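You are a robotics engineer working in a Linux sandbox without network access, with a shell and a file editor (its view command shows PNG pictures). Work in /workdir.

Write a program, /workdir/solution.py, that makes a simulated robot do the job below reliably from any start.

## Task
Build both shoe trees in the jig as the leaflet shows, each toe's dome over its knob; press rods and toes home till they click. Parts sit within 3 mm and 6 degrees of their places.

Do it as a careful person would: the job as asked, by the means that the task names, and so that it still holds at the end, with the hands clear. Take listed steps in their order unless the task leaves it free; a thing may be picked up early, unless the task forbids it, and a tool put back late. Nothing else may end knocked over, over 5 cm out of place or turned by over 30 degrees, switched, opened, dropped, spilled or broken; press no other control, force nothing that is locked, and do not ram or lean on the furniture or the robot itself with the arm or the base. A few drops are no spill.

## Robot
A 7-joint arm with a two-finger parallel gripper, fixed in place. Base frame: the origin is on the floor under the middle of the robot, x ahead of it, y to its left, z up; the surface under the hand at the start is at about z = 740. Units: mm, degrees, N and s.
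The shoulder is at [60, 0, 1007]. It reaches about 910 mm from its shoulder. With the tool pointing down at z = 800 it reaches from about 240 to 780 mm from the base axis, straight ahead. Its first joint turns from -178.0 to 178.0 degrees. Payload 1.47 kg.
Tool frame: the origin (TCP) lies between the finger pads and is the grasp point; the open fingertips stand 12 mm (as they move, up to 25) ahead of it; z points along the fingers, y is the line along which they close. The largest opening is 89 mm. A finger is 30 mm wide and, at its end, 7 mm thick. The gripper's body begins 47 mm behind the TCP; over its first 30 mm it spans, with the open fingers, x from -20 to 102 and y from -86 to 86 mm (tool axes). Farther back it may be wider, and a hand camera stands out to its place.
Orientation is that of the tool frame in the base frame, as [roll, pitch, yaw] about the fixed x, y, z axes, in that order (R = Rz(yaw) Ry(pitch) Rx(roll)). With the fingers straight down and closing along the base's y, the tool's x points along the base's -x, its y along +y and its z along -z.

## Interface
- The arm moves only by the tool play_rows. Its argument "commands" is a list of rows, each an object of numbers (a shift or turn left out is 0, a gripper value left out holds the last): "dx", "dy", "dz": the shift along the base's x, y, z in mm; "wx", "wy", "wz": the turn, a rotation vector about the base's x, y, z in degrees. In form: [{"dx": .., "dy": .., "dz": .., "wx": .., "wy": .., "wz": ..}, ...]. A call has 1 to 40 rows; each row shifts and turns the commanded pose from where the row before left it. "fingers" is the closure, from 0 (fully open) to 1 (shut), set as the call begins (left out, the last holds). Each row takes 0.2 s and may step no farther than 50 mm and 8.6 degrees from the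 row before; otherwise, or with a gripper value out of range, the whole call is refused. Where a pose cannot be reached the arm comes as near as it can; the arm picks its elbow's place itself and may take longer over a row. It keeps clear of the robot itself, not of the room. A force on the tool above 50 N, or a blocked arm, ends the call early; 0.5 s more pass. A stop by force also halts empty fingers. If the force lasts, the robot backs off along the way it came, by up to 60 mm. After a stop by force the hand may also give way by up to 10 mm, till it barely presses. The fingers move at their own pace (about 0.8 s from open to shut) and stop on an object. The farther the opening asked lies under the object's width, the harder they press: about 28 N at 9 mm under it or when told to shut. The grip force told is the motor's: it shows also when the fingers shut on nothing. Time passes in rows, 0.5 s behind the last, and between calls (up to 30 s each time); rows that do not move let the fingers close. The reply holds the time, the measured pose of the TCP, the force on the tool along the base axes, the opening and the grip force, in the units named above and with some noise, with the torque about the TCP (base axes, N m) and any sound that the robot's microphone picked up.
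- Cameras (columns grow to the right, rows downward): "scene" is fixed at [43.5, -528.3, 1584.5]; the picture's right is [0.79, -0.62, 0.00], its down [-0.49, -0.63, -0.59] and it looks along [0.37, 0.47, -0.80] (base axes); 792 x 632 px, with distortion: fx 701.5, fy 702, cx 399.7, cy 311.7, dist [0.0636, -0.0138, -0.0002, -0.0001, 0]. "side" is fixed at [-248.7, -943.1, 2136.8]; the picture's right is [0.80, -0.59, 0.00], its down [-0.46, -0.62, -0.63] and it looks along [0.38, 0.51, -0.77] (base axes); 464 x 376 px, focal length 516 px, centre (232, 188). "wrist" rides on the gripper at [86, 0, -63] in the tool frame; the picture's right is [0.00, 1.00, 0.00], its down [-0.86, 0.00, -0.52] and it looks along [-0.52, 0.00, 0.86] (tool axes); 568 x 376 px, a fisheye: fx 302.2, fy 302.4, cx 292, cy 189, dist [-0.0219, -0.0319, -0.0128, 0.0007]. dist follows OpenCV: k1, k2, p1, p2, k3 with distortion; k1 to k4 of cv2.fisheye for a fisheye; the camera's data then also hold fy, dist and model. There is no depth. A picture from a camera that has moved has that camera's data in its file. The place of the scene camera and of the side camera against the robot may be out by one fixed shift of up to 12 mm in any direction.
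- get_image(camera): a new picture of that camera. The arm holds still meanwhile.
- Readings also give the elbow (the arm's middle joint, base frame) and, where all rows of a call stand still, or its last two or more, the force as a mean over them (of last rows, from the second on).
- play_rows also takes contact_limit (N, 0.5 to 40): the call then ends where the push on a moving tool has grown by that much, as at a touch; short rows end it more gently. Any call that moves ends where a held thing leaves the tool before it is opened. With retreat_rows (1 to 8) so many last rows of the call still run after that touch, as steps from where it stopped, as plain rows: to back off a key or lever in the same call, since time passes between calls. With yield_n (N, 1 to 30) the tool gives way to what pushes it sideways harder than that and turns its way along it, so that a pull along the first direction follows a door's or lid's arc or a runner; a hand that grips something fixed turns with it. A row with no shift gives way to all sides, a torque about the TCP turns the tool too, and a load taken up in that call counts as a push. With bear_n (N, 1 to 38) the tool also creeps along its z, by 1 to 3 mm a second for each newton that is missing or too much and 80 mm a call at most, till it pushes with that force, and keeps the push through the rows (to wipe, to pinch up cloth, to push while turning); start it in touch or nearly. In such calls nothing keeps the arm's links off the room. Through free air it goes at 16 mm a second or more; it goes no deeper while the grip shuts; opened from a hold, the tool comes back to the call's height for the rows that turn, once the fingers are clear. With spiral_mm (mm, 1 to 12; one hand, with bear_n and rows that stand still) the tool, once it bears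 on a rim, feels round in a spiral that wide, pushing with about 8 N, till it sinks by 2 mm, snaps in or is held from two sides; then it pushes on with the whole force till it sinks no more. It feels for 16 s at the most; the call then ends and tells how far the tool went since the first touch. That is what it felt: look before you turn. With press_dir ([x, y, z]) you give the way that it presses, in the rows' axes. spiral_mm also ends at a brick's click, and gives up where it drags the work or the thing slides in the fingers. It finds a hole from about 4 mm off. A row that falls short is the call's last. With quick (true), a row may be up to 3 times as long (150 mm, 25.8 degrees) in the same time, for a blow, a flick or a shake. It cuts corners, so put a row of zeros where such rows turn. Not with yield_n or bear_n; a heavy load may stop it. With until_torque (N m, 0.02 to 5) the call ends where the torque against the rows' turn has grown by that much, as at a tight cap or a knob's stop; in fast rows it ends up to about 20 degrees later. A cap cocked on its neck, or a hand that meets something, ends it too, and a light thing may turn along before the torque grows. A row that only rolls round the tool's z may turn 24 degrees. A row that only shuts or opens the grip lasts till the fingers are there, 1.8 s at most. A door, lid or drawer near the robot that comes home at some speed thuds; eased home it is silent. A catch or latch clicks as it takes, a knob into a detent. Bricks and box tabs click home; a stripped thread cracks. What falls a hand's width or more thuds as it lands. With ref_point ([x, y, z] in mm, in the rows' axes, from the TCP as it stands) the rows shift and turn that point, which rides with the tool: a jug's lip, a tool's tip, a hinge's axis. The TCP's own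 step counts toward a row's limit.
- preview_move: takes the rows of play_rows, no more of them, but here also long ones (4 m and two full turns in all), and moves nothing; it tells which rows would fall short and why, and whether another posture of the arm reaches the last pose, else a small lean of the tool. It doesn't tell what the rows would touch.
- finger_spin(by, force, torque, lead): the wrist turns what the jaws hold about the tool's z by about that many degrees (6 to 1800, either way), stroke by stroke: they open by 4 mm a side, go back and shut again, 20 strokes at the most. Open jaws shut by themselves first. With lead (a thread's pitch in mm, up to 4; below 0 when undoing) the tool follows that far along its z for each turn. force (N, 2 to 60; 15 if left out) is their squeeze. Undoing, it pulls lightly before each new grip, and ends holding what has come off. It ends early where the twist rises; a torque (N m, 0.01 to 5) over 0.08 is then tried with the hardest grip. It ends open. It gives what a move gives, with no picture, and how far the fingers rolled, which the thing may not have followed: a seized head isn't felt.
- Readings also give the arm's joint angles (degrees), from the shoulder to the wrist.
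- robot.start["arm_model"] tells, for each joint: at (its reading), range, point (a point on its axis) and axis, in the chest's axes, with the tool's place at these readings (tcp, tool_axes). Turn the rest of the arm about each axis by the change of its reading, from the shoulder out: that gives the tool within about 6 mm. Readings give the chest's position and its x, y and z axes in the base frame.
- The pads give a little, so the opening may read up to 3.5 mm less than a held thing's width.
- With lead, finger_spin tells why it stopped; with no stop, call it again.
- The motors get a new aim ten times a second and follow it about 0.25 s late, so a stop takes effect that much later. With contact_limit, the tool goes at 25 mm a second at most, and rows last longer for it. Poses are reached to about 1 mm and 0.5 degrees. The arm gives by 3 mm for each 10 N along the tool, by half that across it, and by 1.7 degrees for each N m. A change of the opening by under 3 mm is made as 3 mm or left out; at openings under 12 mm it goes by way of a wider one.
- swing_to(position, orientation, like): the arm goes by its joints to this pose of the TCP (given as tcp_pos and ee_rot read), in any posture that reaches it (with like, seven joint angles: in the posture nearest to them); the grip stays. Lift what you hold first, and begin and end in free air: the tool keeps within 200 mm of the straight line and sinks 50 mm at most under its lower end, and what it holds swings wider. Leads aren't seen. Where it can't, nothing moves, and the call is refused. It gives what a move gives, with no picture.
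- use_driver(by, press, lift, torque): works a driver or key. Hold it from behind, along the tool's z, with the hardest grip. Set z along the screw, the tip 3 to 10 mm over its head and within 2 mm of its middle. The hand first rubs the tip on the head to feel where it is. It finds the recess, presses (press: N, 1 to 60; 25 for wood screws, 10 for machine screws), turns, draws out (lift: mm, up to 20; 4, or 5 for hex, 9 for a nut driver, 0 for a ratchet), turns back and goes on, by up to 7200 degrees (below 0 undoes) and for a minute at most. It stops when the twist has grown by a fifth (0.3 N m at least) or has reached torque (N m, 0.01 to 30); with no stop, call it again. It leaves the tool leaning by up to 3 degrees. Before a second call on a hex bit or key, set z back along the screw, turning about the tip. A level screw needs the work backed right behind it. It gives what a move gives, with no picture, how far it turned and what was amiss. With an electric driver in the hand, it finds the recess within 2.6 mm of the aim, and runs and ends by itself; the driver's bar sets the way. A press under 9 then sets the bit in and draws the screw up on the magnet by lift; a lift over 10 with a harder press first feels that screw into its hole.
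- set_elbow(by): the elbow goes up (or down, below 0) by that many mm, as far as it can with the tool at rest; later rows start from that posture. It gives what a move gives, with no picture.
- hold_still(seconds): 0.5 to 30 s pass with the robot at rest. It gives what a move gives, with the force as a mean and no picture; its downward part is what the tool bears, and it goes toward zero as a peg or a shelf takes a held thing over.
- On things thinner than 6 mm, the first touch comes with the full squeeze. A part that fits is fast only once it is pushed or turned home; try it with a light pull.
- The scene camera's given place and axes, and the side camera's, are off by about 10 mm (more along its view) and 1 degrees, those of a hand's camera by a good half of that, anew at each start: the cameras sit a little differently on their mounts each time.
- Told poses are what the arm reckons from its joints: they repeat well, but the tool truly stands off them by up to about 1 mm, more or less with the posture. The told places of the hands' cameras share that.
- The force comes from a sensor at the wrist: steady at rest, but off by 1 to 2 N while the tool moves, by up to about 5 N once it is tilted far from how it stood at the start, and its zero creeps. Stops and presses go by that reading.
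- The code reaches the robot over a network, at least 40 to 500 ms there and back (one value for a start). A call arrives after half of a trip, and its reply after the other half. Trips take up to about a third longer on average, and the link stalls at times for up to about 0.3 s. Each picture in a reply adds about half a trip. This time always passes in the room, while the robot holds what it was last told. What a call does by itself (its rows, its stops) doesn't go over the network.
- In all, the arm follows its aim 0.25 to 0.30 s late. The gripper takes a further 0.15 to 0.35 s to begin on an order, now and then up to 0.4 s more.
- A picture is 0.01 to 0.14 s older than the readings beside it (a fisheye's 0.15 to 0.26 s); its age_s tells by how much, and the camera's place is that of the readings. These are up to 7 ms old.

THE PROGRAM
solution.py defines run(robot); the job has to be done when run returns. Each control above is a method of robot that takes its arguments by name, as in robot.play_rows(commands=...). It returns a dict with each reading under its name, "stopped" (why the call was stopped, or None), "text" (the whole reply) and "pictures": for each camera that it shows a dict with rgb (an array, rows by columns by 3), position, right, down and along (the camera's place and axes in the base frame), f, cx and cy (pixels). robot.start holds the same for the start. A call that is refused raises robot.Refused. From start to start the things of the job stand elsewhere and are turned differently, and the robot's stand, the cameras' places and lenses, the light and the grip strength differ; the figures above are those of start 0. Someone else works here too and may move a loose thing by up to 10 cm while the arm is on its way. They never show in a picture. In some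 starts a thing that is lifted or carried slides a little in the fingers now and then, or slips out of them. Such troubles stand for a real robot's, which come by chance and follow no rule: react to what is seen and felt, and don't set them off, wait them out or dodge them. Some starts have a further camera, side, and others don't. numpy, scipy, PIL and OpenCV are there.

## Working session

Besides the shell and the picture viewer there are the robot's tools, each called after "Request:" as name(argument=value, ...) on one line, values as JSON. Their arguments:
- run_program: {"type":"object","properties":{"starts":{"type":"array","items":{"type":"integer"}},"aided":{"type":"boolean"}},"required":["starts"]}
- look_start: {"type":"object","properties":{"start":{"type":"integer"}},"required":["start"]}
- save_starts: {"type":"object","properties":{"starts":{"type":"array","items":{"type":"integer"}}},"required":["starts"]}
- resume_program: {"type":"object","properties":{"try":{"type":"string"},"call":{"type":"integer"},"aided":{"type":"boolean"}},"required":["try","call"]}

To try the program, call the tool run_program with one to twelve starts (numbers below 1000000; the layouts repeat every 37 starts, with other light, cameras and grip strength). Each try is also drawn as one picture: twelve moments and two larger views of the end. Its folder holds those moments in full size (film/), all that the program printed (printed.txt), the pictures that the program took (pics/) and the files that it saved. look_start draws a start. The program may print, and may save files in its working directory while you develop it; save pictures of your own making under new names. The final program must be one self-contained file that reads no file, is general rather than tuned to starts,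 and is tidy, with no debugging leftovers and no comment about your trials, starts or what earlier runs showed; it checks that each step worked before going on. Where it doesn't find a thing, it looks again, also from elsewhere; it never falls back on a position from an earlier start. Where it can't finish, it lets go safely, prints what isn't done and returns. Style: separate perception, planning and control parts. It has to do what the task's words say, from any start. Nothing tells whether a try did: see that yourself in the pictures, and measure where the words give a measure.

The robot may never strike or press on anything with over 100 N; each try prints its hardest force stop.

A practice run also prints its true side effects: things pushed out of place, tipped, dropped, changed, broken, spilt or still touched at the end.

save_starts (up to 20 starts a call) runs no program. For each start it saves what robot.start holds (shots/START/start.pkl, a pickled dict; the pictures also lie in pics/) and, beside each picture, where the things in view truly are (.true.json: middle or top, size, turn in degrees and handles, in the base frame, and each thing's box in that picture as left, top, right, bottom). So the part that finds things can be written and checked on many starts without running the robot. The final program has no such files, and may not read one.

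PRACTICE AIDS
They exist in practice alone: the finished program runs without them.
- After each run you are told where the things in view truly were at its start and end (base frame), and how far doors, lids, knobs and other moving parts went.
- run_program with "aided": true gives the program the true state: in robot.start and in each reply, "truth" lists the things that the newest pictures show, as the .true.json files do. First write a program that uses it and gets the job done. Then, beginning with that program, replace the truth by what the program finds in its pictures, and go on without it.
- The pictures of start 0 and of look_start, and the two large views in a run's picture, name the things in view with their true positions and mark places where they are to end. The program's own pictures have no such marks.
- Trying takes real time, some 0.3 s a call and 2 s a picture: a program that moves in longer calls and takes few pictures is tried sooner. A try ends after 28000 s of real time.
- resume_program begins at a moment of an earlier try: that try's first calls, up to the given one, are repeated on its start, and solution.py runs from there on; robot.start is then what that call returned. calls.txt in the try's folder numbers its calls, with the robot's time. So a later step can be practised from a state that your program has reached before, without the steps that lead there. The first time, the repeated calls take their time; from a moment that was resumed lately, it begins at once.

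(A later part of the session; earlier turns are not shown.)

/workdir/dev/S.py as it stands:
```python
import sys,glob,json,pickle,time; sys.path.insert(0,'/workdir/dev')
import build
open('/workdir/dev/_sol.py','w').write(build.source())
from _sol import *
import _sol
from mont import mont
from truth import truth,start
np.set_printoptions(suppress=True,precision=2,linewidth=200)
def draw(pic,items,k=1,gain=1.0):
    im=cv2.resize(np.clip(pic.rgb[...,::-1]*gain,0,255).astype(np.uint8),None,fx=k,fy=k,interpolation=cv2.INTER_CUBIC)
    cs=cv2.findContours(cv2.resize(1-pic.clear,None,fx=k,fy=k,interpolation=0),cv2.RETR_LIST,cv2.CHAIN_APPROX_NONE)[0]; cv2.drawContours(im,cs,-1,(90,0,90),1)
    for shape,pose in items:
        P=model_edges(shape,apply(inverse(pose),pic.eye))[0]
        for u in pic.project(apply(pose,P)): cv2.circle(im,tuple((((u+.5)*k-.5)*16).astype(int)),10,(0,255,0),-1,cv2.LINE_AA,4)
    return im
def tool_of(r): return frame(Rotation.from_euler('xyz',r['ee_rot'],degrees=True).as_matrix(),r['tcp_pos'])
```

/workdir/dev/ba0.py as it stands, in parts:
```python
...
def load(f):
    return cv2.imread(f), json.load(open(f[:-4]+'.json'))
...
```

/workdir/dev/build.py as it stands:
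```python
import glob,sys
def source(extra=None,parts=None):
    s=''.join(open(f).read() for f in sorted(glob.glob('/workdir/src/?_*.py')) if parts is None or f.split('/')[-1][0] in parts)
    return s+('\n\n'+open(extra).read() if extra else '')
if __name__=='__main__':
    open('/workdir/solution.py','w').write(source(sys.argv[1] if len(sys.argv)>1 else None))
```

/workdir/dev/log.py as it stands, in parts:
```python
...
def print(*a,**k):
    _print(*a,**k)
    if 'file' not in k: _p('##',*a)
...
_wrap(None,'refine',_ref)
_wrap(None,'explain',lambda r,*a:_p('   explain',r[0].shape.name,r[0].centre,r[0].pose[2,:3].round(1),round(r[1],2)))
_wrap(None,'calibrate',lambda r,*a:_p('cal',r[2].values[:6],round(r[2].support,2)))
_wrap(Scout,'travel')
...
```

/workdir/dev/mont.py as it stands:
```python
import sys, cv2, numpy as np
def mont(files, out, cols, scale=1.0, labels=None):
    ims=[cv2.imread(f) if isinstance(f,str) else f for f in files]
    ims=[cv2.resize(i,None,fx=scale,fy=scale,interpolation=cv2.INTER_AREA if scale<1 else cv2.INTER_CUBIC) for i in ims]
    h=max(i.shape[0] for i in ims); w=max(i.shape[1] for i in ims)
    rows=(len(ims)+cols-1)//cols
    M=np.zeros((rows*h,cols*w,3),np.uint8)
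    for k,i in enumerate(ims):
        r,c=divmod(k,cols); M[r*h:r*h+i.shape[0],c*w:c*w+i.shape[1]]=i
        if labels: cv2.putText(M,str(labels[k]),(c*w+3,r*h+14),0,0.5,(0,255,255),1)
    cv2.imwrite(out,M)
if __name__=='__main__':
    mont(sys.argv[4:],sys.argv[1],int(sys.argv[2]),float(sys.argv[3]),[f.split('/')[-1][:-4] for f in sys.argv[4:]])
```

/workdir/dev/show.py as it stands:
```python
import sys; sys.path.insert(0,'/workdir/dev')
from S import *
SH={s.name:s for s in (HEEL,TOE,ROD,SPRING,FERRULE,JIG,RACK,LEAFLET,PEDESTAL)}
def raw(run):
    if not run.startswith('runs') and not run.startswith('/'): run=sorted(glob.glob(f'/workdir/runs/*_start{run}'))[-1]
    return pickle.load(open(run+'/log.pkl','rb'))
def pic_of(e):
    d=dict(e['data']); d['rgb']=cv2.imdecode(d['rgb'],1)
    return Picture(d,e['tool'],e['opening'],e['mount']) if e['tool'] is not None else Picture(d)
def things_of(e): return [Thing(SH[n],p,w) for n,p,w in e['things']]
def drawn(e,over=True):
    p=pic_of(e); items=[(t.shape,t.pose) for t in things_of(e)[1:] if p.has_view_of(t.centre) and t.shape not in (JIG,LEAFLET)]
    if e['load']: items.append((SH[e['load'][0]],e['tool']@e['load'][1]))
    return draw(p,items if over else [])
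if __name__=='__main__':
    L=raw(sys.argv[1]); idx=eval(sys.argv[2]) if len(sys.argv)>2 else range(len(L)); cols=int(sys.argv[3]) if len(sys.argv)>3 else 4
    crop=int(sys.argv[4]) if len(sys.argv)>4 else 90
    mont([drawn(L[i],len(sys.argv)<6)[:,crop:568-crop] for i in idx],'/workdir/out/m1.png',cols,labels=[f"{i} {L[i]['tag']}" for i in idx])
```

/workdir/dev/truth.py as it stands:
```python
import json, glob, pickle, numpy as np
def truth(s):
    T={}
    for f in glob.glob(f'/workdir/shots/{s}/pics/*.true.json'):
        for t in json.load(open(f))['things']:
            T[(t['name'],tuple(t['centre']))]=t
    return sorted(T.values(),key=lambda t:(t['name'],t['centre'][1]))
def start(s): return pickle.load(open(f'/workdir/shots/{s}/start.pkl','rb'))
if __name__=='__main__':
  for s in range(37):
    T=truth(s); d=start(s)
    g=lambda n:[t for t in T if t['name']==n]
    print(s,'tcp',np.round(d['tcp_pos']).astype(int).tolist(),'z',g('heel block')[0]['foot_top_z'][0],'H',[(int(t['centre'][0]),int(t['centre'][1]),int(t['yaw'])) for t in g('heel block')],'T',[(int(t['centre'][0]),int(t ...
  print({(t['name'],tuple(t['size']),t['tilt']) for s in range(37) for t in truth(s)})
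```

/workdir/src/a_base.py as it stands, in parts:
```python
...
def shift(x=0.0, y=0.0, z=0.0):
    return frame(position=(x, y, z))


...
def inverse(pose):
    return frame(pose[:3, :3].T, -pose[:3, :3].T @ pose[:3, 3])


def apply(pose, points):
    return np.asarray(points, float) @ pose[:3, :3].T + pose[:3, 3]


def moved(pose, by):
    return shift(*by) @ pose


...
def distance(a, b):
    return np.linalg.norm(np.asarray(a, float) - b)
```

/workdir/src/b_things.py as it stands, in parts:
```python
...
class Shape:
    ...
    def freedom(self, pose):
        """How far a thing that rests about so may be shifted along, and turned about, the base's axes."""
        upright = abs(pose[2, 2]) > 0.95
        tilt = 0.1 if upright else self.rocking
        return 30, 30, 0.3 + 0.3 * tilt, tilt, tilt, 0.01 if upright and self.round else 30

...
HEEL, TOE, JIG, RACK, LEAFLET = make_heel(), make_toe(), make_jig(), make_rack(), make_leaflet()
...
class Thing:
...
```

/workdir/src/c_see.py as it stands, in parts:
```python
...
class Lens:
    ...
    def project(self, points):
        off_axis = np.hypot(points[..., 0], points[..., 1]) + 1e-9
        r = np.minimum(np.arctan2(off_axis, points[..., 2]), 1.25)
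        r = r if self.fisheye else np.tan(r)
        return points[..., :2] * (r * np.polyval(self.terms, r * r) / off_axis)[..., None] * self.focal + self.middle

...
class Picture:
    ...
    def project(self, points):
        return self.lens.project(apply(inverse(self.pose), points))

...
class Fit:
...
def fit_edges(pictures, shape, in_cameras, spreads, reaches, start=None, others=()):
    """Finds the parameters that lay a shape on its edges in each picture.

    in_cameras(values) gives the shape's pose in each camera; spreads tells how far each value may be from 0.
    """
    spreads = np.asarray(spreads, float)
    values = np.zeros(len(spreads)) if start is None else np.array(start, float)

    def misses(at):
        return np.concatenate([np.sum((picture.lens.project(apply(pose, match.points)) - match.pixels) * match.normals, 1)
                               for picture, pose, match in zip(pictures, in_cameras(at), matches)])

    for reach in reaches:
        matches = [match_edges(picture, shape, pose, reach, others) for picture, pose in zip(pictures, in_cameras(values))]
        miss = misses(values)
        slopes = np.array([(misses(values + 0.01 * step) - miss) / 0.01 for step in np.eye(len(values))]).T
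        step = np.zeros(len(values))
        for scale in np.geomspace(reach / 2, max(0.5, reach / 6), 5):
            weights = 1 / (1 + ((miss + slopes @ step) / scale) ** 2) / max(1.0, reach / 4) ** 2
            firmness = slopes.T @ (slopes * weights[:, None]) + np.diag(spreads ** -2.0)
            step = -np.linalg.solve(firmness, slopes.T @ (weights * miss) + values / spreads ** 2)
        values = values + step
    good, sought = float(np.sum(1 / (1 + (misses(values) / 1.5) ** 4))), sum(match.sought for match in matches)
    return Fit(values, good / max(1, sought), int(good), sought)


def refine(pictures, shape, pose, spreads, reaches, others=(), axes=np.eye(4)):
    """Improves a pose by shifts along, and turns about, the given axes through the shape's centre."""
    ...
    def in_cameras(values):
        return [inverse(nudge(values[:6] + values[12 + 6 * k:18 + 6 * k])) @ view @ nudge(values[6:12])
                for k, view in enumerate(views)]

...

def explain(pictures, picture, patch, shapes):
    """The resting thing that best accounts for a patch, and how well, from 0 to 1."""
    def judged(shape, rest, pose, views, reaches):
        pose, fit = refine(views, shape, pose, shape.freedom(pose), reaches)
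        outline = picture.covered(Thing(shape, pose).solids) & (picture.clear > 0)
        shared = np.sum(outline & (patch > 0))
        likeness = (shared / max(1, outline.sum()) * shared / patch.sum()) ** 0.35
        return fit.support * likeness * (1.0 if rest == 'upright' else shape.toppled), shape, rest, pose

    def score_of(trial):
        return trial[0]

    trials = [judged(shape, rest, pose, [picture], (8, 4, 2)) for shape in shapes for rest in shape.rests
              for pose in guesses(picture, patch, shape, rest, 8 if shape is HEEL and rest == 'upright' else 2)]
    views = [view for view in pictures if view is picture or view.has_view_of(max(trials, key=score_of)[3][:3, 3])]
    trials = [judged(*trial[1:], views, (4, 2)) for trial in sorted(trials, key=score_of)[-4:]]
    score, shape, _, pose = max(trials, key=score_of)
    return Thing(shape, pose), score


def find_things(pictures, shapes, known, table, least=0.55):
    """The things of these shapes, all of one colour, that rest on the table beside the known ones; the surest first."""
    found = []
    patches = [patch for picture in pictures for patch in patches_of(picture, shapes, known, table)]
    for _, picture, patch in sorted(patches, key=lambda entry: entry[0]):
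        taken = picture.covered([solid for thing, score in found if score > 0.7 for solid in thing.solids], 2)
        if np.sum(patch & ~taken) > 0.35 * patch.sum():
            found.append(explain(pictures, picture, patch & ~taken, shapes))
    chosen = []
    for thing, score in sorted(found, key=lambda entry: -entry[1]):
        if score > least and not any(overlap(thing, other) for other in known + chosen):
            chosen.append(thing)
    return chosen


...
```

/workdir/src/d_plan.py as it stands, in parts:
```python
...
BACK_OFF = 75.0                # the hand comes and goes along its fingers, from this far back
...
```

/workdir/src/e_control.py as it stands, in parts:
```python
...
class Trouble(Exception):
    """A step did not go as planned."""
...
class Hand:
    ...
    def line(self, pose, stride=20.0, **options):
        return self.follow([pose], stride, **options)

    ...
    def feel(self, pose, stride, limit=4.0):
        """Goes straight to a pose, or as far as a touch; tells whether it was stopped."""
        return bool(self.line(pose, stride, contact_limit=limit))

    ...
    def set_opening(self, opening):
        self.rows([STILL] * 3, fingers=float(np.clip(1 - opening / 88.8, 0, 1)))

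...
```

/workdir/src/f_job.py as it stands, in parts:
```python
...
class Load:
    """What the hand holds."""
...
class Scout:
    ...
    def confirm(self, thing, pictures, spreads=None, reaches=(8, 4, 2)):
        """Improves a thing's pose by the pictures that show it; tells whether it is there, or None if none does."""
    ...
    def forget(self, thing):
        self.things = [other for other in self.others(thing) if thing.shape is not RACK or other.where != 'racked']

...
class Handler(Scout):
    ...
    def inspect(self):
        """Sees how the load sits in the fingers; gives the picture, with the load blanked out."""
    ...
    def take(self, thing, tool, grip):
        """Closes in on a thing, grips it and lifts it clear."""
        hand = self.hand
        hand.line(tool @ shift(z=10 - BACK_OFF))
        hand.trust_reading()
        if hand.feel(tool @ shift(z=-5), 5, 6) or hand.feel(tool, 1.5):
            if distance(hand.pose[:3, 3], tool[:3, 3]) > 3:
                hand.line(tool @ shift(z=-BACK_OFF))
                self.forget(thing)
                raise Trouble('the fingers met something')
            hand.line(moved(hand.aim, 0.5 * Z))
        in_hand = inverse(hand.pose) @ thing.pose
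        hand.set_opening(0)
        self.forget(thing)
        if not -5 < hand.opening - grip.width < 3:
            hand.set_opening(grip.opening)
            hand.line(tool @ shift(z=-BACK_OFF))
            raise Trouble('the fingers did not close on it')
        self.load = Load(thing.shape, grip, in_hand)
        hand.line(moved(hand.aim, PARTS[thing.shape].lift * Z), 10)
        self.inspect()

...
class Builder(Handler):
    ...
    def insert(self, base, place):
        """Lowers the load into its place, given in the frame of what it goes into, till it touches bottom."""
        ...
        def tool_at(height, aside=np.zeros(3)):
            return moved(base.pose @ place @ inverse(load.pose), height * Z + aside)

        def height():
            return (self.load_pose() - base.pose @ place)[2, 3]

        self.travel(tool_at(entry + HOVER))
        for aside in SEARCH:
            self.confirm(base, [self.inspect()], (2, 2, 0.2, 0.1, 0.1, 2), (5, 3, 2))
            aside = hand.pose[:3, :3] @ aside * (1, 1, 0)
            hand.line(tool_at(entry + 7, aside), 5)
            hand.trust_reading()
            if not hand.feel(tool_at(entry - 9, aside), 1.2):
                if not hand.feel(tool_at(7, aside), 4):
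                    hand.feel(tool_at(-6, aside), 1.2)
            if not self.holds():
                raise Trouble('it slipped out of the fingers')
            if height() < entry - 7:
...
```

Request:
run_program(starts=[4,0], aided=true)

```text
start 4: the program ran to its end; ended at 866 s after 411 calls; force stops 0; side effects: none; picture: runs/015_start4/film.png
truly, at the start (base frame, mm): heel block middle [208.0, 518.0, 775.0], turned -43.0 degrees; coil spring middle [538.0, 172.0, 790.0], turned 131.0 degrees; spring ferrule middle [680.0, 185.0, 746.0], turned -17.0 degrees; coil spring middle [564.0, 142.0, 790.0], turned 131.0 degrees; spring ferrule middle [237.0, 287.0, 746.0], turned 175.0 degrees; heel block middle [288.0, 679.0, 775.0], turned -101.0 degrees; coil spring middle [590.0, 112.0, 790.0], turned 131.0 degrees; spring ferrule middle [302.0, 269.0, 746.0], turned -54.0 degrees; coil spring middle [617.0, 82.0, 790.0], turned 131.0 degrees; spring ferrule middle [289.0, 318.0, 746.0], turned -62.0 degrees; brass rod middle [574.0, 204.0, 799.0], turned 131.0 degrees; brass rod middle [600.0, 174.0, 799.0], turned 131.0 degrees; toe block middle [132.0, 405.0, 755.0], turned 11.0 degrees; brass rod middle [626.0, 144.0, 799.0], turned 131.0 degrees; brass rod middle [653.0, 114.0, 799.0], turned 131.0 degrees; toe block middle [86.0, 593.0, 755.0], turned -5.0 degrees
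truly, at the end (base frame, mm): heel block middle [435.0, 330.0, 791.0], turned -45.0 degrees; coil spring middle [325.0, 452.0, 848.0], turned 18.0 degrees; spring ferrule middle [452.0, 327.0, 877.0], turned -153.0 degrees; coil spring middle [432.0, 346.0, 848.0], turned -28.0 degrees; spring ferrule middle [326.0, 451.0, 877.0], turned 145.0 degrees; heel block middle [329.0, 435.0, 791.0], turned -45.0 degrees; coil spring middle [345.0, 431.0, 848.0], turned 1.0 degrees; spring ferrule middle [432.0, 347.0, 877.0], turned -9.0 degrees; coil spring middle [451.0, 327.0, 848.0], turned -28.0 degrees; spring ferrule middle [346.0, 432.0, 877.0], turned 149.0 degrees; brass rod middle [326.0, 452.0, 855.0], turned -2.0 degrees; brass rod middle [452.0, 327.0, 855.0], turned -179.0 degrees; toe block middle [440.0, 335.0, 946.0], turned -44.0 degrees; brass rod middle [432.0, 346.0, 855.0], turned -179.0 degrees; brass rod middle [345.0, 432.0, 855.0], turned -63.0 degrees; toe block middle [334.0, 440.0, 946.0], turned -44.0 degrees
Both shoe trees are built.

start 0: the program ran to its end; ended at 920 s after 478 calls; force stops 0; side effects: none; picture: runs/015_start0/film.png
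truly, at the start (base frame, mm): heel block middle [326.0, -65.0, 775.0], turned -164.0 degrees; coil spring middle [399.0, -242.0, 790.0], turned 91.0 degrees; spring ferrule middle [324.0, -139.0, 746.0], turned -2.0 degrees; coil spring middle [399.0, -282.0, 790.0], turned 91.0 degrees; spring ferrule middle [329.0, -376.0, 746.0], turned -7.0 degrees; heel block middle [409.0, 327.0, 775.0], turned -110.0 degrees; coil spring middle [400.0, -322.0, 790.0], turned 91.0 degrees; spring ferrule middle [371.0, -450.0, 746.0], turned -52.0 degrees; coil spring middle [401.0, -362.0, 790.0], turned 91.0 degrees; spring ferrule middle [616.0, -246.0, 746.0], turned -108.0 degrees; brass rod middle [447.0, -241.0, 799.0], turned 91.0 degrees; brass rod middle [447.0, -281.0, 799.0], turned 91.0 degrees; toe block middle [429.0, 182.0, 755.0], turned -146.0 degrees; brass rod middle [448.0, -321.0, 799.0], turned 91.0 degrees; brass rod middle [449.0, -361.0, 799.0], turned 91.0 degrees; toe block middle [608.0, 294.0, 755.0], turned 131.0 degrees
truly, at the end (base frame, mm): heel block middle [441.0, 24.0, 791.0], turned -89.0 degrees; coil spring middle [450.0, -140.0, 848.0], turned 106.0 degrees; coil spring middle [451.0, 10.0, 848.0], turned 107.0 degrees; heel block middle [440.0, -125.0, 791.0], turned -90.0 degrees; coil spring middle [450.0, 38.0, 848.0], turned 152.0 degrees; coil spring middle [450.0, -112.0, 848.0], turned 109.0 degrees; brass rod middle [450.0, -111.0, 855.0], turned -30.0 degrees; brass rod middle [450.0, -139.0, 855.0], turned 92.0 degrees; toe block middle [447.0, -125.0, 946.0], turned -92.0 degrees; brass rod middle [450.0, 10.0, 855.0], turned -15.0 degrees; brass rod middle [450.0, 38.0, 855.0], turned -29.0 degrees; toe block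 middle [448.0, 24.0, 946.0], turned -89.0 degrees; shoe tree jig middle [450.0, -50.0, 765.0], turned -90.0 degrees; rod holder middle [423.0, -302.0, 760.0], turned -89.0 degrees
Another try at a ferrule: the fingers did not close on it.
Another try at a toe: the arm did not get there (stopped in row 12: the held thing left the tool; the commanded pose is now the measured one).
Both shoe trees are built.
```

```bash
cd /workdir && grep -v "press" runs/015_start0/trace.txt | cut -c1-170 | awk 'NR>8' | grep -n "" | sed -n '1,40p'; echo ...; grep -v "press" runs/015_start0/trace.txt | cut -c1-170 | grep -B8 -A14 "## Another"; tail -1 runs/015_start0/trace.txt
```

```text
1:23    explain toe [609.4 305.3 751. ] [ 0.1 -1.  -0.2] 0.97
2:23    explain heel [330.5 -61.1 774.9] [-0.  0.  1.] 0.91
3:23    explain ferrule [ 478.1 -269.3  746. ] [-0.  0.  1.] 0.18
4:23    explain ferrule [ 374.1 -438.4  746. ] [-0.  0.  1.] 0.85
5:23    explain ferrule [ 617.4 -234.1  746. ] [ 0. -0.  1.] 0.9
6:23    explain ferrule [ 333.  -363.9  746. ] [-0.  0.  1.] 0.87
7:23    explain ferrule [492.7 179.3 746. ] [ 0. -0.  1.] 0.12
8:23    explain ferrule [441.7 321.3 746. ] [ 0. -0.  1.] 0.19
9:23    explain ferrule [ 327.1 -128.6  746. ] [-0. -0.  1.] 0.54
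10:23    explain ferrule [ 327.1 -128.6  746. ] [-0. -0.  1.] 0.54
11:23    explain ferrule [ 478.2 -269.5  746. ] [0. 0. 1.] 0.18
12:23    explain ferrule [613.4 255.7 746. ] [-0.  0.  1.] 0.14
13:23    explain ferrule [439.8 321.2 748. ] [-0.  1.  0.] 0.13
14:23    explain ferrule [425.7 124.8 746. ] [-0. -0.  1.] 0.08
15:23    explain ferrule [356.3 -58.4 746. ] [-0. -0.  1.] 0.11
16:23    explain ferrule [605.1 250.1 746. ] [-0.  0.  1.] 0.14
17:23    explain ferrule [ 230.5 -438.4  748. ] [-0.  1. -0.] 0.03
18:23    explain ferrule [ 227.3 -262.2  746. ] [-0.  0.  1.] 0.04
19:23    explain ferrule [ 229.3 -263.6  748. ] [-0.  1.  0.] 0.04
20:47   #9 confirm<take_stock rack [-3.  -0.2 -0.3  0.   0.   0.1] 0.77 341
21:47   #9 confirm<take_stock toe [-0.5  0.1  0.5  0.   0.   0.1] 0.98 386
22:47   #9 confirm<take_stock toe [-0.1  0.2  0.1  0.3 -0.4  0. ] 0.91 441
23:47   #9 confirm<take_stock heel [-0.  -0.1 -0.2  0.   0.  -1.2] 0.92 122
24:47   #9 confirm<take_stock heel [-0.1  0.1 -0.3  0.   0.   0.5] 0.94 193
25:47   #9 confirm<take_stock ferrule [ 0.3  0.1 -0.  -0.  -0.  -0. ] 0.97 47
26:47   #9 confirm<take_stock ferrule [-0.2 -0.2 -0.  -0.   0.   0. ] 0.97 24
27:47   #9 confirm<take_stock ferrule [-0.1  0.3 -0.  -0.   0.   0. ] 0.74 32
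28:47    explain ferrule [ 473.  -231.7  748. ] [ 0.  1. -0.] 0.1
29:47    explain ferrule [ 472.1 -290.1  748. ] [ 0.  1. -0.] 0.09
30:47    explain ferrule [489.7 175.8 748. ] [0. 1. 0.] 0.11
31:47    explain ferrule [448.7 320.4 746. ] [0. 0. 1.] 0.18
32:47    explain ferrule [ 327.  -128.6  746. ] [-0. -0.  1.] 0.85
33:47    explain ferrule [ 475.4 -248.4  746. ] [-0. -0.  1.] 0.14
34:47    explain ferrule [594.4 241.9 746. ] [0. 0. 1.] 0.19
35:47    explain ferrule [447.4 324.2 746. ] [-0.  0.  1.] 0.19
36:47    explain ferrule [610.7 253.9 746. ] [ 0. -0.  1.] 0.14
37:47    explain ferrule [ 241.5 -451.8  748. ] [0. 1. 0.] 0.0
38:47    explain ferrule [ 233.3 -632.4  748. ] [-0.  1. -0.] 0.04
39:47    explain ferrule [ 247.3 -259.   746. ] [-0.  0.  1.] 0.01
40:56   !travel there is no clear way [414.  -39.  906.9] [ 0.5  0.  -0.9]
...
495   #58 inspect<insert ferrule [ 0.1 -0.1 -0.   0.  -0.  -0. ] 0.93 18
495   #58 confirm<insert heel [ 0.2 -0.1 -0.   0.  -0.  -0.6] 0.89 79
506    feel<insert [ 451.1 -137.6  896.8] F [-0.3  0.1  0.3] w 14.8 stopped in row 10: TOUCH 
506  inserted [ 0.1 -0.3 -0.8] w 14.8 tilt 0.2
509   #59 confirm<stands ferrule [ 0.3  0.3 -1.4  0.  -0.  -0. ] 0.99 30
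509 approach ferrule [ 330.8 -374.2  746. ] cost 1.6 final True w 16 z [-0.  0. -1.]
514   #60 confirm<approach ferrule [ 0.3 -0.3 -0.1  0.  -0.   0. ] 1.0 35
523    set_opening<take [ 331.4 -374.9  765.7] F [-0.1  0.  -0.4] w 0.0  
527 ## Another try at a ferrule: the fingers did not close on it.
539   #62 confirm<take_stock rack [-1.4 -0.3  0.  -0.  -0.  -0.1] 0.98 301
539   #62 confirm<take_stock ferrule [ 0.4 -0.5 -0.  -0.   0.  -0. ] 0.98 16
539    explain ferrule [ 402.9 -440.   746. ] [ 0. -0.  1.] 0.97
539    explain ferrule [ 233.  -329.8  746. ] [0. 0. 1.] 0.0
539    explain ferrule [ 681.8 -257.5  748. ] [-0.  1.  0.] 0.47
539 approach ferrule [ 616.6 -244.9  746.1] cost 1.6 final True w 16 z [ 0. -0. -1.]
544   #63 confirm<approach ferrule [ 0.4  0.4 -0.  -0.   0.   0. ] 0.99 36
553    set_opening<take [ 617.1 -245.   766.6] F [ 0.4 -0.3  0.1] w 15.2  
555    truth-est(tool) [-0.8 -0.6  0.2] tilt 0 0.0
555   #64 inspect<take ferrule [-0.4  0.5 -0.4  0.  -0.  -0. ] 1.0 19
562    truth-est(tool) [ 1.5 -0.8 -0.3] tilt 0 0.1
562   #65 inspect<insert ferrule [ 0.  -0.1 -0.1 -0.  -0.   0. ] 0.88 19
562   #65 confirm<insert heel [-0.3  0.1 -0.   0.  -0.   0.2] 0.92 83
572    feel<insert [ 451.  -109.9  896.9] F [-0.1 -0.1  0.6] w 15.2 stopped in row 10: TOUCH 
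--
680    feel<put_down [422.4 508.  797.1] F [-0.1 -0.2 -0.1] w 76.5 stopped in row 11: TOUCH 
683 approach toe [435.4 499.8 803. ] cost 0.0 final True w 74 z [ 0. -0. -1.]
694   #78 confirm<approach toe [ 0.6  0.1  0.7  0.  -0.1  0.1] 0.99 318
703    set_opening<take [426.7 505.4 822.5] F [-0.3 -0.3  0.7] w 72.0  
705    truth-est(tool) [-1.1  0.1  1.6] tilt 0 0.1
705   #79 inspect<take toe [ 1.1  0.6 -0.4  0.  -0.4  0. ] 0.99 327
708    travel<insert [ 494.3  411.3 1040.6] F [-0.5 -0.5 -0.4] w 57.5 stopped in row 12: the held thing left the tool; the commanded pose is now the measured one thud
708   !travel the arm did not get there (stopped in row 12: the held thing left the tool; the commanded pose is now the measured one) [ 457.3 -123.4 1003.3] [ 0. -0. -1.]
708 ## Another try at a toe: the arm did not get there (stopped in row 12: the held thing left the tool; the commanded pose is now the measured one).
720   #81 confirm<take_stock toe [-1.2  0.5  3.2  1.   0.2 -0.5] 0.97 288
720    explain toe [472.6 450.5 803.4] [-0. -0.  1.] 0.93
720 approach toe [472.6 450.5 803.4] cost 0.0 final True w 74 z [-0.  0. -1.]
727   #82 confirm<approach toe [ 0.4  0.2  0.2 -0.  -0.   0.5] 0.99 317
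736    set_opening<take [464.8 457.4 822.4] F [-0.5 -0.5  0.3] w 72.0  
738    truth-est(tool) [-1.8 -0.2  0.8] tilt 0 0.0
738   #83 inspect<take toe [ 0.8  0.3 -0.4 -0.  -0.4  0.1] 0.99 327
745    truth-est(tool) [-0.9  0.6  0.5] tilt 1 0.2
745   #84 inspect<insert toe [ 0.  -0.1 -0.  -0.   0.2  0. ] 0.96 329
745   #84 confirm<insert heel [ 3.6 -0.3  0.  -0.   0.  -0.7] 0.89 38
749    feel<insert [ 461.6 -123.9  990.8] F [-0.5  0.1  0.5] w 72.0 stopped in row 10: TOUCH 
751    truth-est(tool) [-0.3  0.7  0.7] tilt 0 0.2
751   #85 inspect<insert toe [ 0. -0. -0.  0. -0.  0.] 0.98 327
751   #85 confirm<insert heel [ 0.7  0.4  0.  -0.  -0.  -0.7] 0.88 40
920 END cpu 29
```

View /workdir/runs/015_start0/film.png

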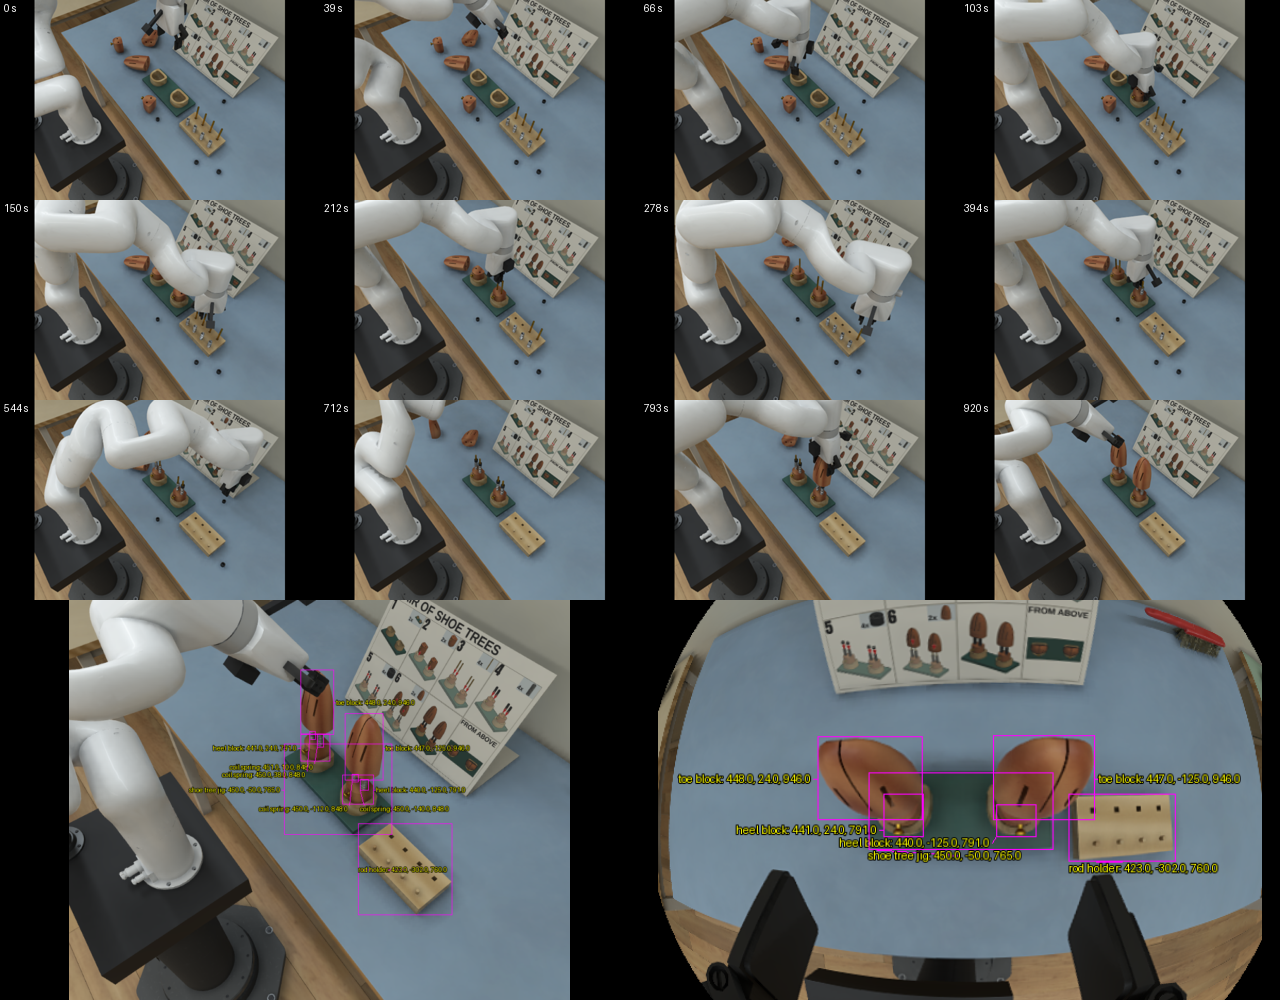

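```bash
cd /workdir && sed -n '/^745/,$p' runs/015_start0/trace.txt | grep -v "press<\|truth\|inspect" | cut -c1-150 | head -50; grep -h "inserted\|snap" runs/015_start*/trace.txt | cut -c1-110; python3 dev/show.py 0 "[84,85,86,87,88,-3,-2,-1]" 4
```

```text
745   #84 confirm<insert heel [ 3.6 -0.3  0.  -0.   0.  -0.7] 0.89 38
749    feel<insert [ 461.6 -123.9  990.8] F [-0.5  0.1  0.5] w 72.0 stopped in row 10: TOUCH 
751   #85 confirm<insert heel [ 0.7  0.4  0.  -0.  -0.  -0.7] 0.88 40
755    feel<insert [ 461.2 -123.6  990.8] F [-0.2 -0.3  0.6] w 72.0 stopped in row 11: TOUCH 
757   #86 confirm<insert heel [-0.  -0.2  0.  -0.  -0.  -0.2] 0.83 40
762    feel<insert [ 464.1 -123.4  990.9] F [-0.2  0.   0.6] w 72.0 stopped in row 11: TOUCH 
763   #87 confirm<insert heel [ 0.3 -0.2  0.  -0.  -0.  -0.2] 0.8 43
768    feel<insert [ 460.5 -124.1  990.8] F [-0.3  0.   0.4] w 72.0 stopped in row 11: TOUCH 
770   #88 confirm<insert heel [ 0.1  0.1  0.  -0.  -0.  -0.5] 0.77 45
774    feel<insert [ 461.1 -126.   990.9] F [-0.6 -0.2  0.7] w 72.0 stopped in row 10: TOUCH 
776   #89 confirm<insert heel [-0.5  0.3  0.  -0.  -0.  -0.3] 0.87 41
780    feel<insert [ 461.8 -121.7  990.9] F [-0.4  0.1  0.5] w 72.0 stopped in row 10: TOUCH 
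782   #90 confirm<insert heel [-0.2 -0.2  0.  -0.  -0.  -0.2] 0.87 39
786    feel<insert [ 465.2 -124.7  990.5] F [-0.4 -0.1  0.5] w 72.0 stopped in row 11: TOUCH 
788   #91 confirm<insert heel [ 0.6  0.2  0.  -0.  -0.  -0.4] 0.83 42
798    feel<insert [ 457.2 -123.7  966.3] F [-0.7 -0.1  0.8] w 72.0 stopped in row 10: TOUCH 
798  inserted [-0.2  4.3  1.4] w 72.0 tilt 0.3
810   #92 confirm<stands toe [-4.8 -0.6  0.9  0.3  0.2 -0. ] 0.91 318
813    set_opening<press_home [ 453.5 -123.5 1040.4] F [-0.5  0.   0.1] w 0.0  
820    feel<press_home [ 459.5 -125.2 1035.4] F [-0.4  0.   1. ] w 0.0 stopped in row 11: TOUCH 
831 approach toe [606.7 295.5 756.4] cost 6.6 final False w 77 z [ 0.  -0.1 -1. ]
839   #93 confirm<approach toe [ 0.1 -0.3 -0.7 -0.1 -0.6  0.4] 1.0 321
848    set_opening<take [601.8 293.5 772.2] F [-0.5 -0.1  0.2] w 76.0  
850 put_down [573.9 328.5 773.5] [-0.  -1.  -0.2] z [ 0. -0. -1.]
860    feel<put_down [538.1 371.1 773.8] F [-0.5 -0.5  0.7] w 76.0 stopped in row 9: TOUCH 
864 approach toe [535.2 375.9 756.3] cost 3.1 final True w 76 z [ 0.5 -0.7 -0.5]
874   #96 confirm<approach toe [-3.5 -3.2 -1.3  4.6 -4.7 -0.4] 0.99 315
874 approach toe [531.8 372.8 755. ] cost 3.8 final True w 76 z [ 0.6 -0.6 -0.5]
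880   #97 confirm<approach toe [-0.3  1.3  0.9 -0.3 -0.2  0.1] 1.0 320
889    set_opening<take [527.5 375.3 768.8] F [-0.4 -0.6  0.3] w 76.0  
908    feel<insert [460.6  25.3 950.1] F [-0.5 -0.6  0.8] w 76.0 stopped in row 8: TOUCH 
908  inserted [-0.3  0.5  2.5] w 76.0 tilt 0.4
915   #100 confirm<stands toe [-0.7 -0.5  0.5  0.1 -0.1  0.4] 0.87 319
915 ## Both shoe trees are built.
920 END cpu 29
102  inserted [ 0.2 -0.2 -0.1] w 53.5 tilt 0.4
134  inserted [-0.1 -0.3  0.3] w 53.5 tilt 0.2
169  inserted [-0.1 -0.1  0.1] w 6.8 tilt 0.2
172    press<build_in [ 452.  -138.2  906.5] F [-1.2  0.8  7.1] w 6.8  snap
212  inserted [ 0.4 -0.3  0.3] w 6.8 tilt 0.5
215    press<build_in [ 451.2 -108.8  906. ] F [-2.1  1.3 11.3] w 6.8  snap
259  inserted [ 0.2 -0.   0.5] w 6.8 tilt 0.2
263    press<build_in [450.8  12.3 905.9] F [-1.1 -0.8 10.7] w 6.8  snap
309  inserted [ 0.3 -0.5  0.3] w 6.8 tilt 0.4
313    press<build_in [451.3  41.  906.2] F [-2.1  0.  10.9] w 6.8  snap
354  inserted [ 0.  -0.2 -0.8] w 13.2 tilt 0.2
396  inserted [ 0.4 -0.6 -1. ] w 13.2 tilt 0.2
433  inserted [-0.5  0.1 -0.2] w 13.2 tilt 0.1
470  inserted [ 0.6  0.4 -0.8] w 13.2 tilt 0.2
506  inserted [ 0.1 -0.3 -0.8] w 14.8 tilt 0.2
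572  inserted [ 0.1 -0.6 -0.5] w 15.2 tilt 0.2
608  inserted [ 0.3 -0.3 -0.3] w 14.8 tilt 0.3
640  inserted [-0.4  0.1 -0.2] w 15.2 tilt 0.2
798  inserted [-0.2  4.3  1.4] w 72.0 tilt 0.3
827    press<press_home [ 460.2 -124.7 1034.1] F [ 0.1  0.3 22.3] w 0.0  snap
908  inserted [-0.3  0.5  2.5] w 76.0 tilt 0.4
910    press<build_in [461.2  25.4 948.7] F [-0.6 -0.5  9.9] w 76.0  snap
84  inserted [ 0.  -0.4  0.4] w 53.7 tilt 0.2
121  inserted [ 0.5 -0.8  0.9] w 60.0 tilt 0.3
161  inserted [-0.6  0.1  0.5] w 6.9 tilt 0.2
167    press<build_in [452.  325.1 906.7] F [ 0.7 -0.8 13.5] w 6.9  snap
205  inserted [0.2 0.1 0.3] w 6.9 tilt 0.2
209    press<build_in [431.3 346.1 905.8] F [-1.2 -0.7  9.2] w 6.9  snap
249  inserted [ 0.  -0.7  0.7] w 6.9 tilt 0.4
253    press<build_in [347.2 433.1 905.5] F [ 0.  -1.2  8.5] w 6.9  snap
298  inserted [-0.  -0.1  1.4] w 6.9 tilt 0.4
302    press<build_in [325.5 451.9 905.8] F [-0.9 -0.6  6.3] w 6.9  snap
349  inserted [ 0.2 -0.2 -0.6] w 13.5 tilt 0.1
396  inserted [-0.3 -0.5 -0.5] w 13.2 tilt 0.2
444  inserted [ 0.   0.3 -0.4] w 14.1 tilt 0.3
494  inserted [ 0.5 -0.5 -0.6] w 13.2 tilt 0.3
533  inserted [-0.1 -0.4  0.3] w 15.3 tilt 0.3
572  inserted [ 0.5 -0.6  0.1] w 15.6 tilt 0.1
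610  inserted [ 0.1 -0.5  0.5] w 15.6 tilt 0.2
648  inserted [-0.   0.1  0.6] w 15.6 tilt 0.2
745  inserted [-0.1  1.8  1.4] w 71.7 tilt 0.2
749    press<build_in [448.9 343.5 965.4] F [-0.7 -0.4  9.7] w 71.7  snap
825  inserted [-0.5 -0.6  1.8] w 71.7 tilt 0.2
856    press<press_home [ 340.7  448.4 1032.9] F [ 0.5  0.4 16.1] w 0.0  snap
```

View /workdir/out/m1.png

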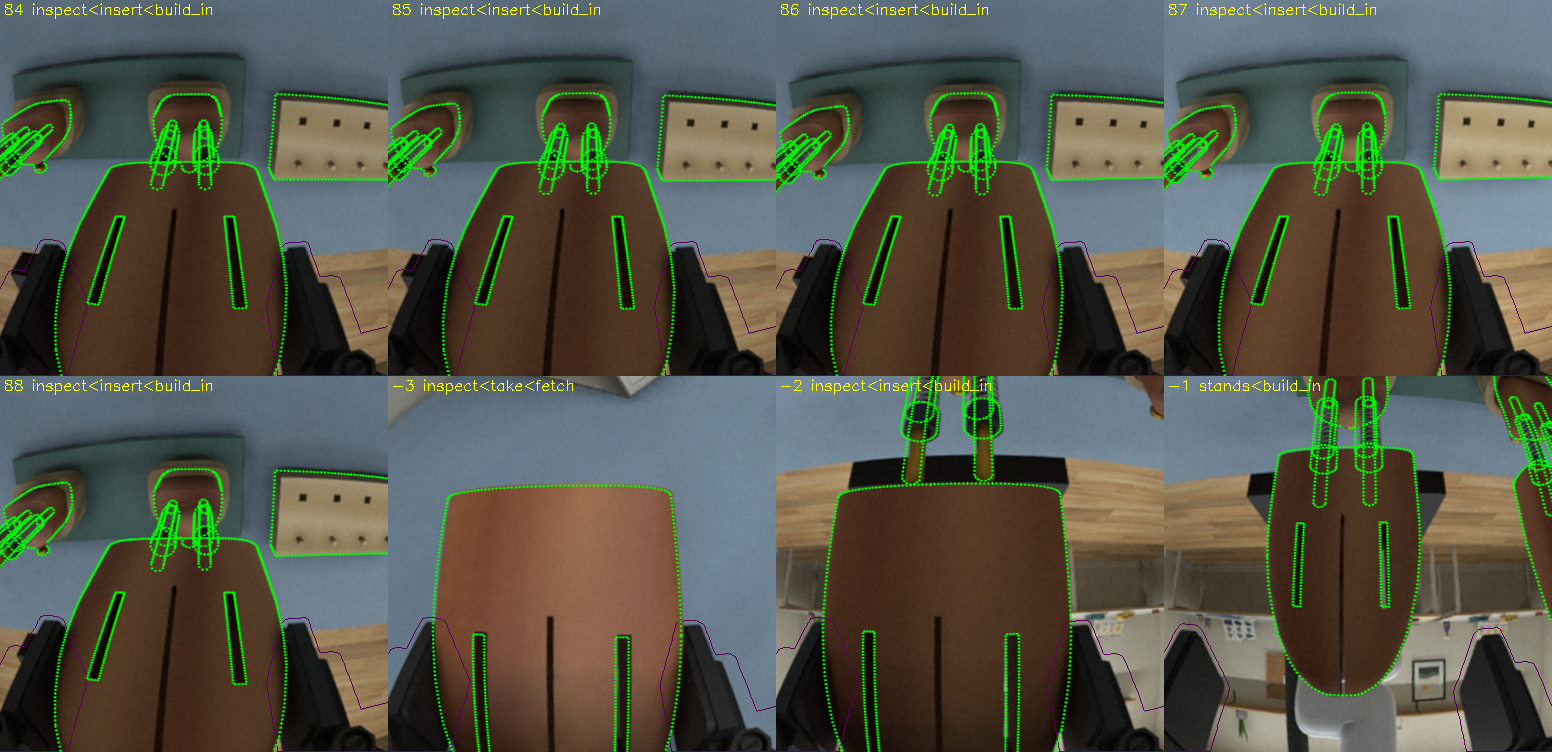

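```bash
cd /workdir && python3 - <<'EOF'
import sys; sys.path.insert(0,'dev')
from S import *
import os
fs=[f'shots/{s}/pics/000_side.png' for s in range(37) if os.path.exists(f'shots/{s}/pics/000_side.png')]
print(len(fs)); mont(fs[:12],'out/m1.png',4,0.8,[f.split('/')[1] for f in fs[:12]])
print({t['name'] for s in range(37) for t in truth(s)})
EOF
```

```text
37
{'toe block', 'heel block', 'brass rod', 'coil spring', 'spring ferrule'}
```

View /workdir/out/m1.png

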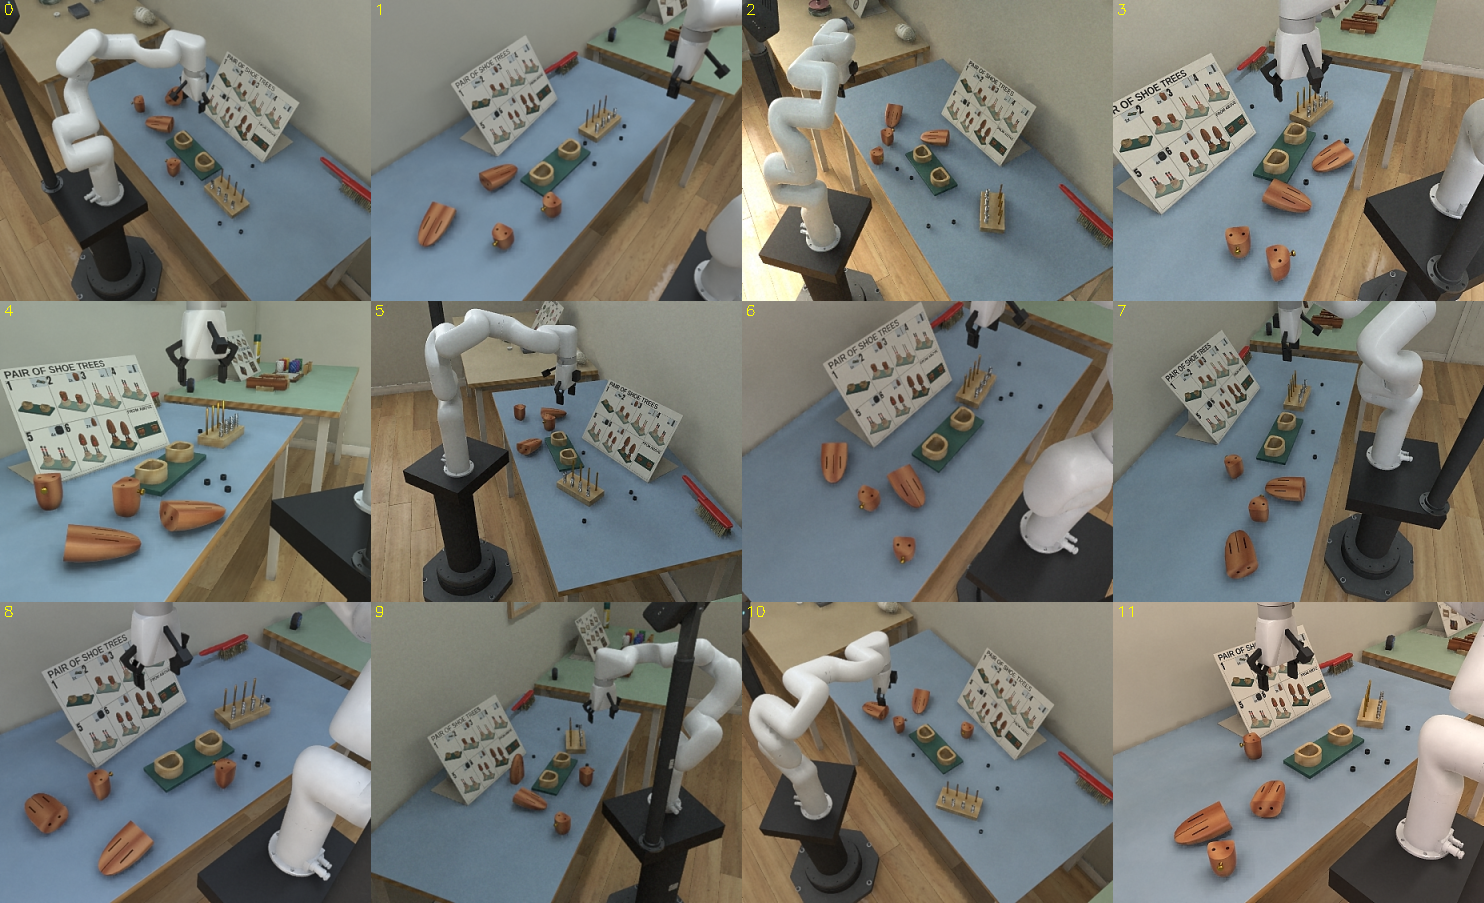

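```bash
cd /workdir && python3 - <<'EOF'
p='src/c_see.py'; s=open(p).read()
old=s[s.index('    spreads = np.asarray(spreads, float)\n'):s.index('    for reach in reaches:\n        matches')]
new='''    spreads = np.r_[spreads, 0.4]
    values = np.zeros(len(spreads)) if start is None else np.r_[start, 0]

    def misses(at):
        return at[-1] + np.concatenate([np.sum((picture.lens.project(apply(pose, match.points)) - match.pixels) * match.normals, 1)
                                        for picture, pose, match in zip(pictures, in_cameras(at), matches)])

'''
s=s.replace(old,new)
s=s.replace('''    in_cameras(values) gives the shape's pose in each camera; spreads tells how far each value may be from 0.
''','''    in_cameras(values) gives the shape's pose in each camera; spreads tells how far each value may be from 0.
    One more value is fitted along with them: by how many pixels blur makes outlines look wider.
''')
s=s.replace("def explain(pictures, picture, patch, shapes):","def explain(pictures, picture, patch, shapes, known):")
s=s.replace("pose, fit = refine(views, shape, pose, shape.freedom(pose), reaches)","pose, fit = refine(views, shape, pose, shape.freedom(pose), reaches, known * (len(views) > 1))")
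s=s.replace("explain(pictures, picture, patch & ~taken, shapes))","explain(pictures, picture, patch & ~taken, shapes, known))")
open(p,'w').write(s)
p='src/f_job.py'; s=open(p).read()
old=s[s.index("        if hand.feel(tool @ shift(z=-5), 5, 6)"):s.index("        self.load = Load(")]
new='''        if hand.feel(tool @ shift(z=-5), 5, 6) or hand.feel(tool, 1.5):
            hand.line(moved(hand.aim, 0.5 * Z))
        expected = thing.centre
        there = distance(hand.pose[:3, 3], tool[:3, 3]) < 3.5 and self.confirm(copy := Thing(thing.shape, thing.pose), [hand.picture()], (2, 2, 0.3, 0.3, 0.3, 2), (6, 3, 2), thing) is not False and distance(copy.centre, expected) < 3
        in_hand = inverse(hand.pose) @ thing.pose
        self.forget(thing)
        if there:
            hand.set_opening(0)
        if not (there and -5 < hand.opening - grip.width < 3):
            hand.set_opening(grip.opening)
            hand.line(tool @ shift(z=-BACK_OFF))
            raise Trouble('it was not between the fingers')
'''
new='''        if hand.feel(tool @ shift(z=-5), 5, 6) or hand.feel(tool, 1.5):
            hand.line(moved(hand.aim, 0.5 * Z))
        self.forget(thing)
        in_hand, expected = inverse(hand.pose) @ thing.pose, thing.centre
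        seen = self.confirm(thing, [hand.picture()], (2, 2, 0.3, 0.3, 0.3, 2), (6, 3, 2))
        there = seen is not False and distance(thing.centre, expected) < 3 and distance(hand.pose[:3, 3], tool[:3, 3]) < 3.5
        if there:
            hand.set_opening(0)
        if not (there and -5 < hand.opening - grip.width < 3):
            hand.set_opening(grip.opening)
            hand.line(tool @ shift(z=-BACK_OFF))
            raise Trouble('it was not between the fingers')
'''
s=s.replace(old,new)
s=s.replace('''            self.confirm(base, [self.inspect()], (2, 2, 0.2, 0.1, 0.1, 2), (5, 3, 2))
''','''            picture = self.inspect()
            if load.shape is not TOE:
                self.confirm(base, [picture], (2, 2, 0.2, 0.1, 0.1, 2), (5, 3, 2))
''')
open(p,'w').write(s)
p='dev/log.py'; s=open(p).read()
s=s.replace("round(r[1],2)))\n","round(r[1],2)) if r[1]>0.3 else None)\n")
open(p,'w').write(s)
EOF
grep -n "values\[" src/c_see.py; python3 dev/build.py dev/log.py
```

```text
291:        return [inverse(nudge(values[:6] + values[12 + 6 * k:18 + 6 * k])) @ view @ nudge(values[6:12])
297:    return nudge(fit.values[:6]), jig_pose @ nudge(fit.values[6:12]), fit
```

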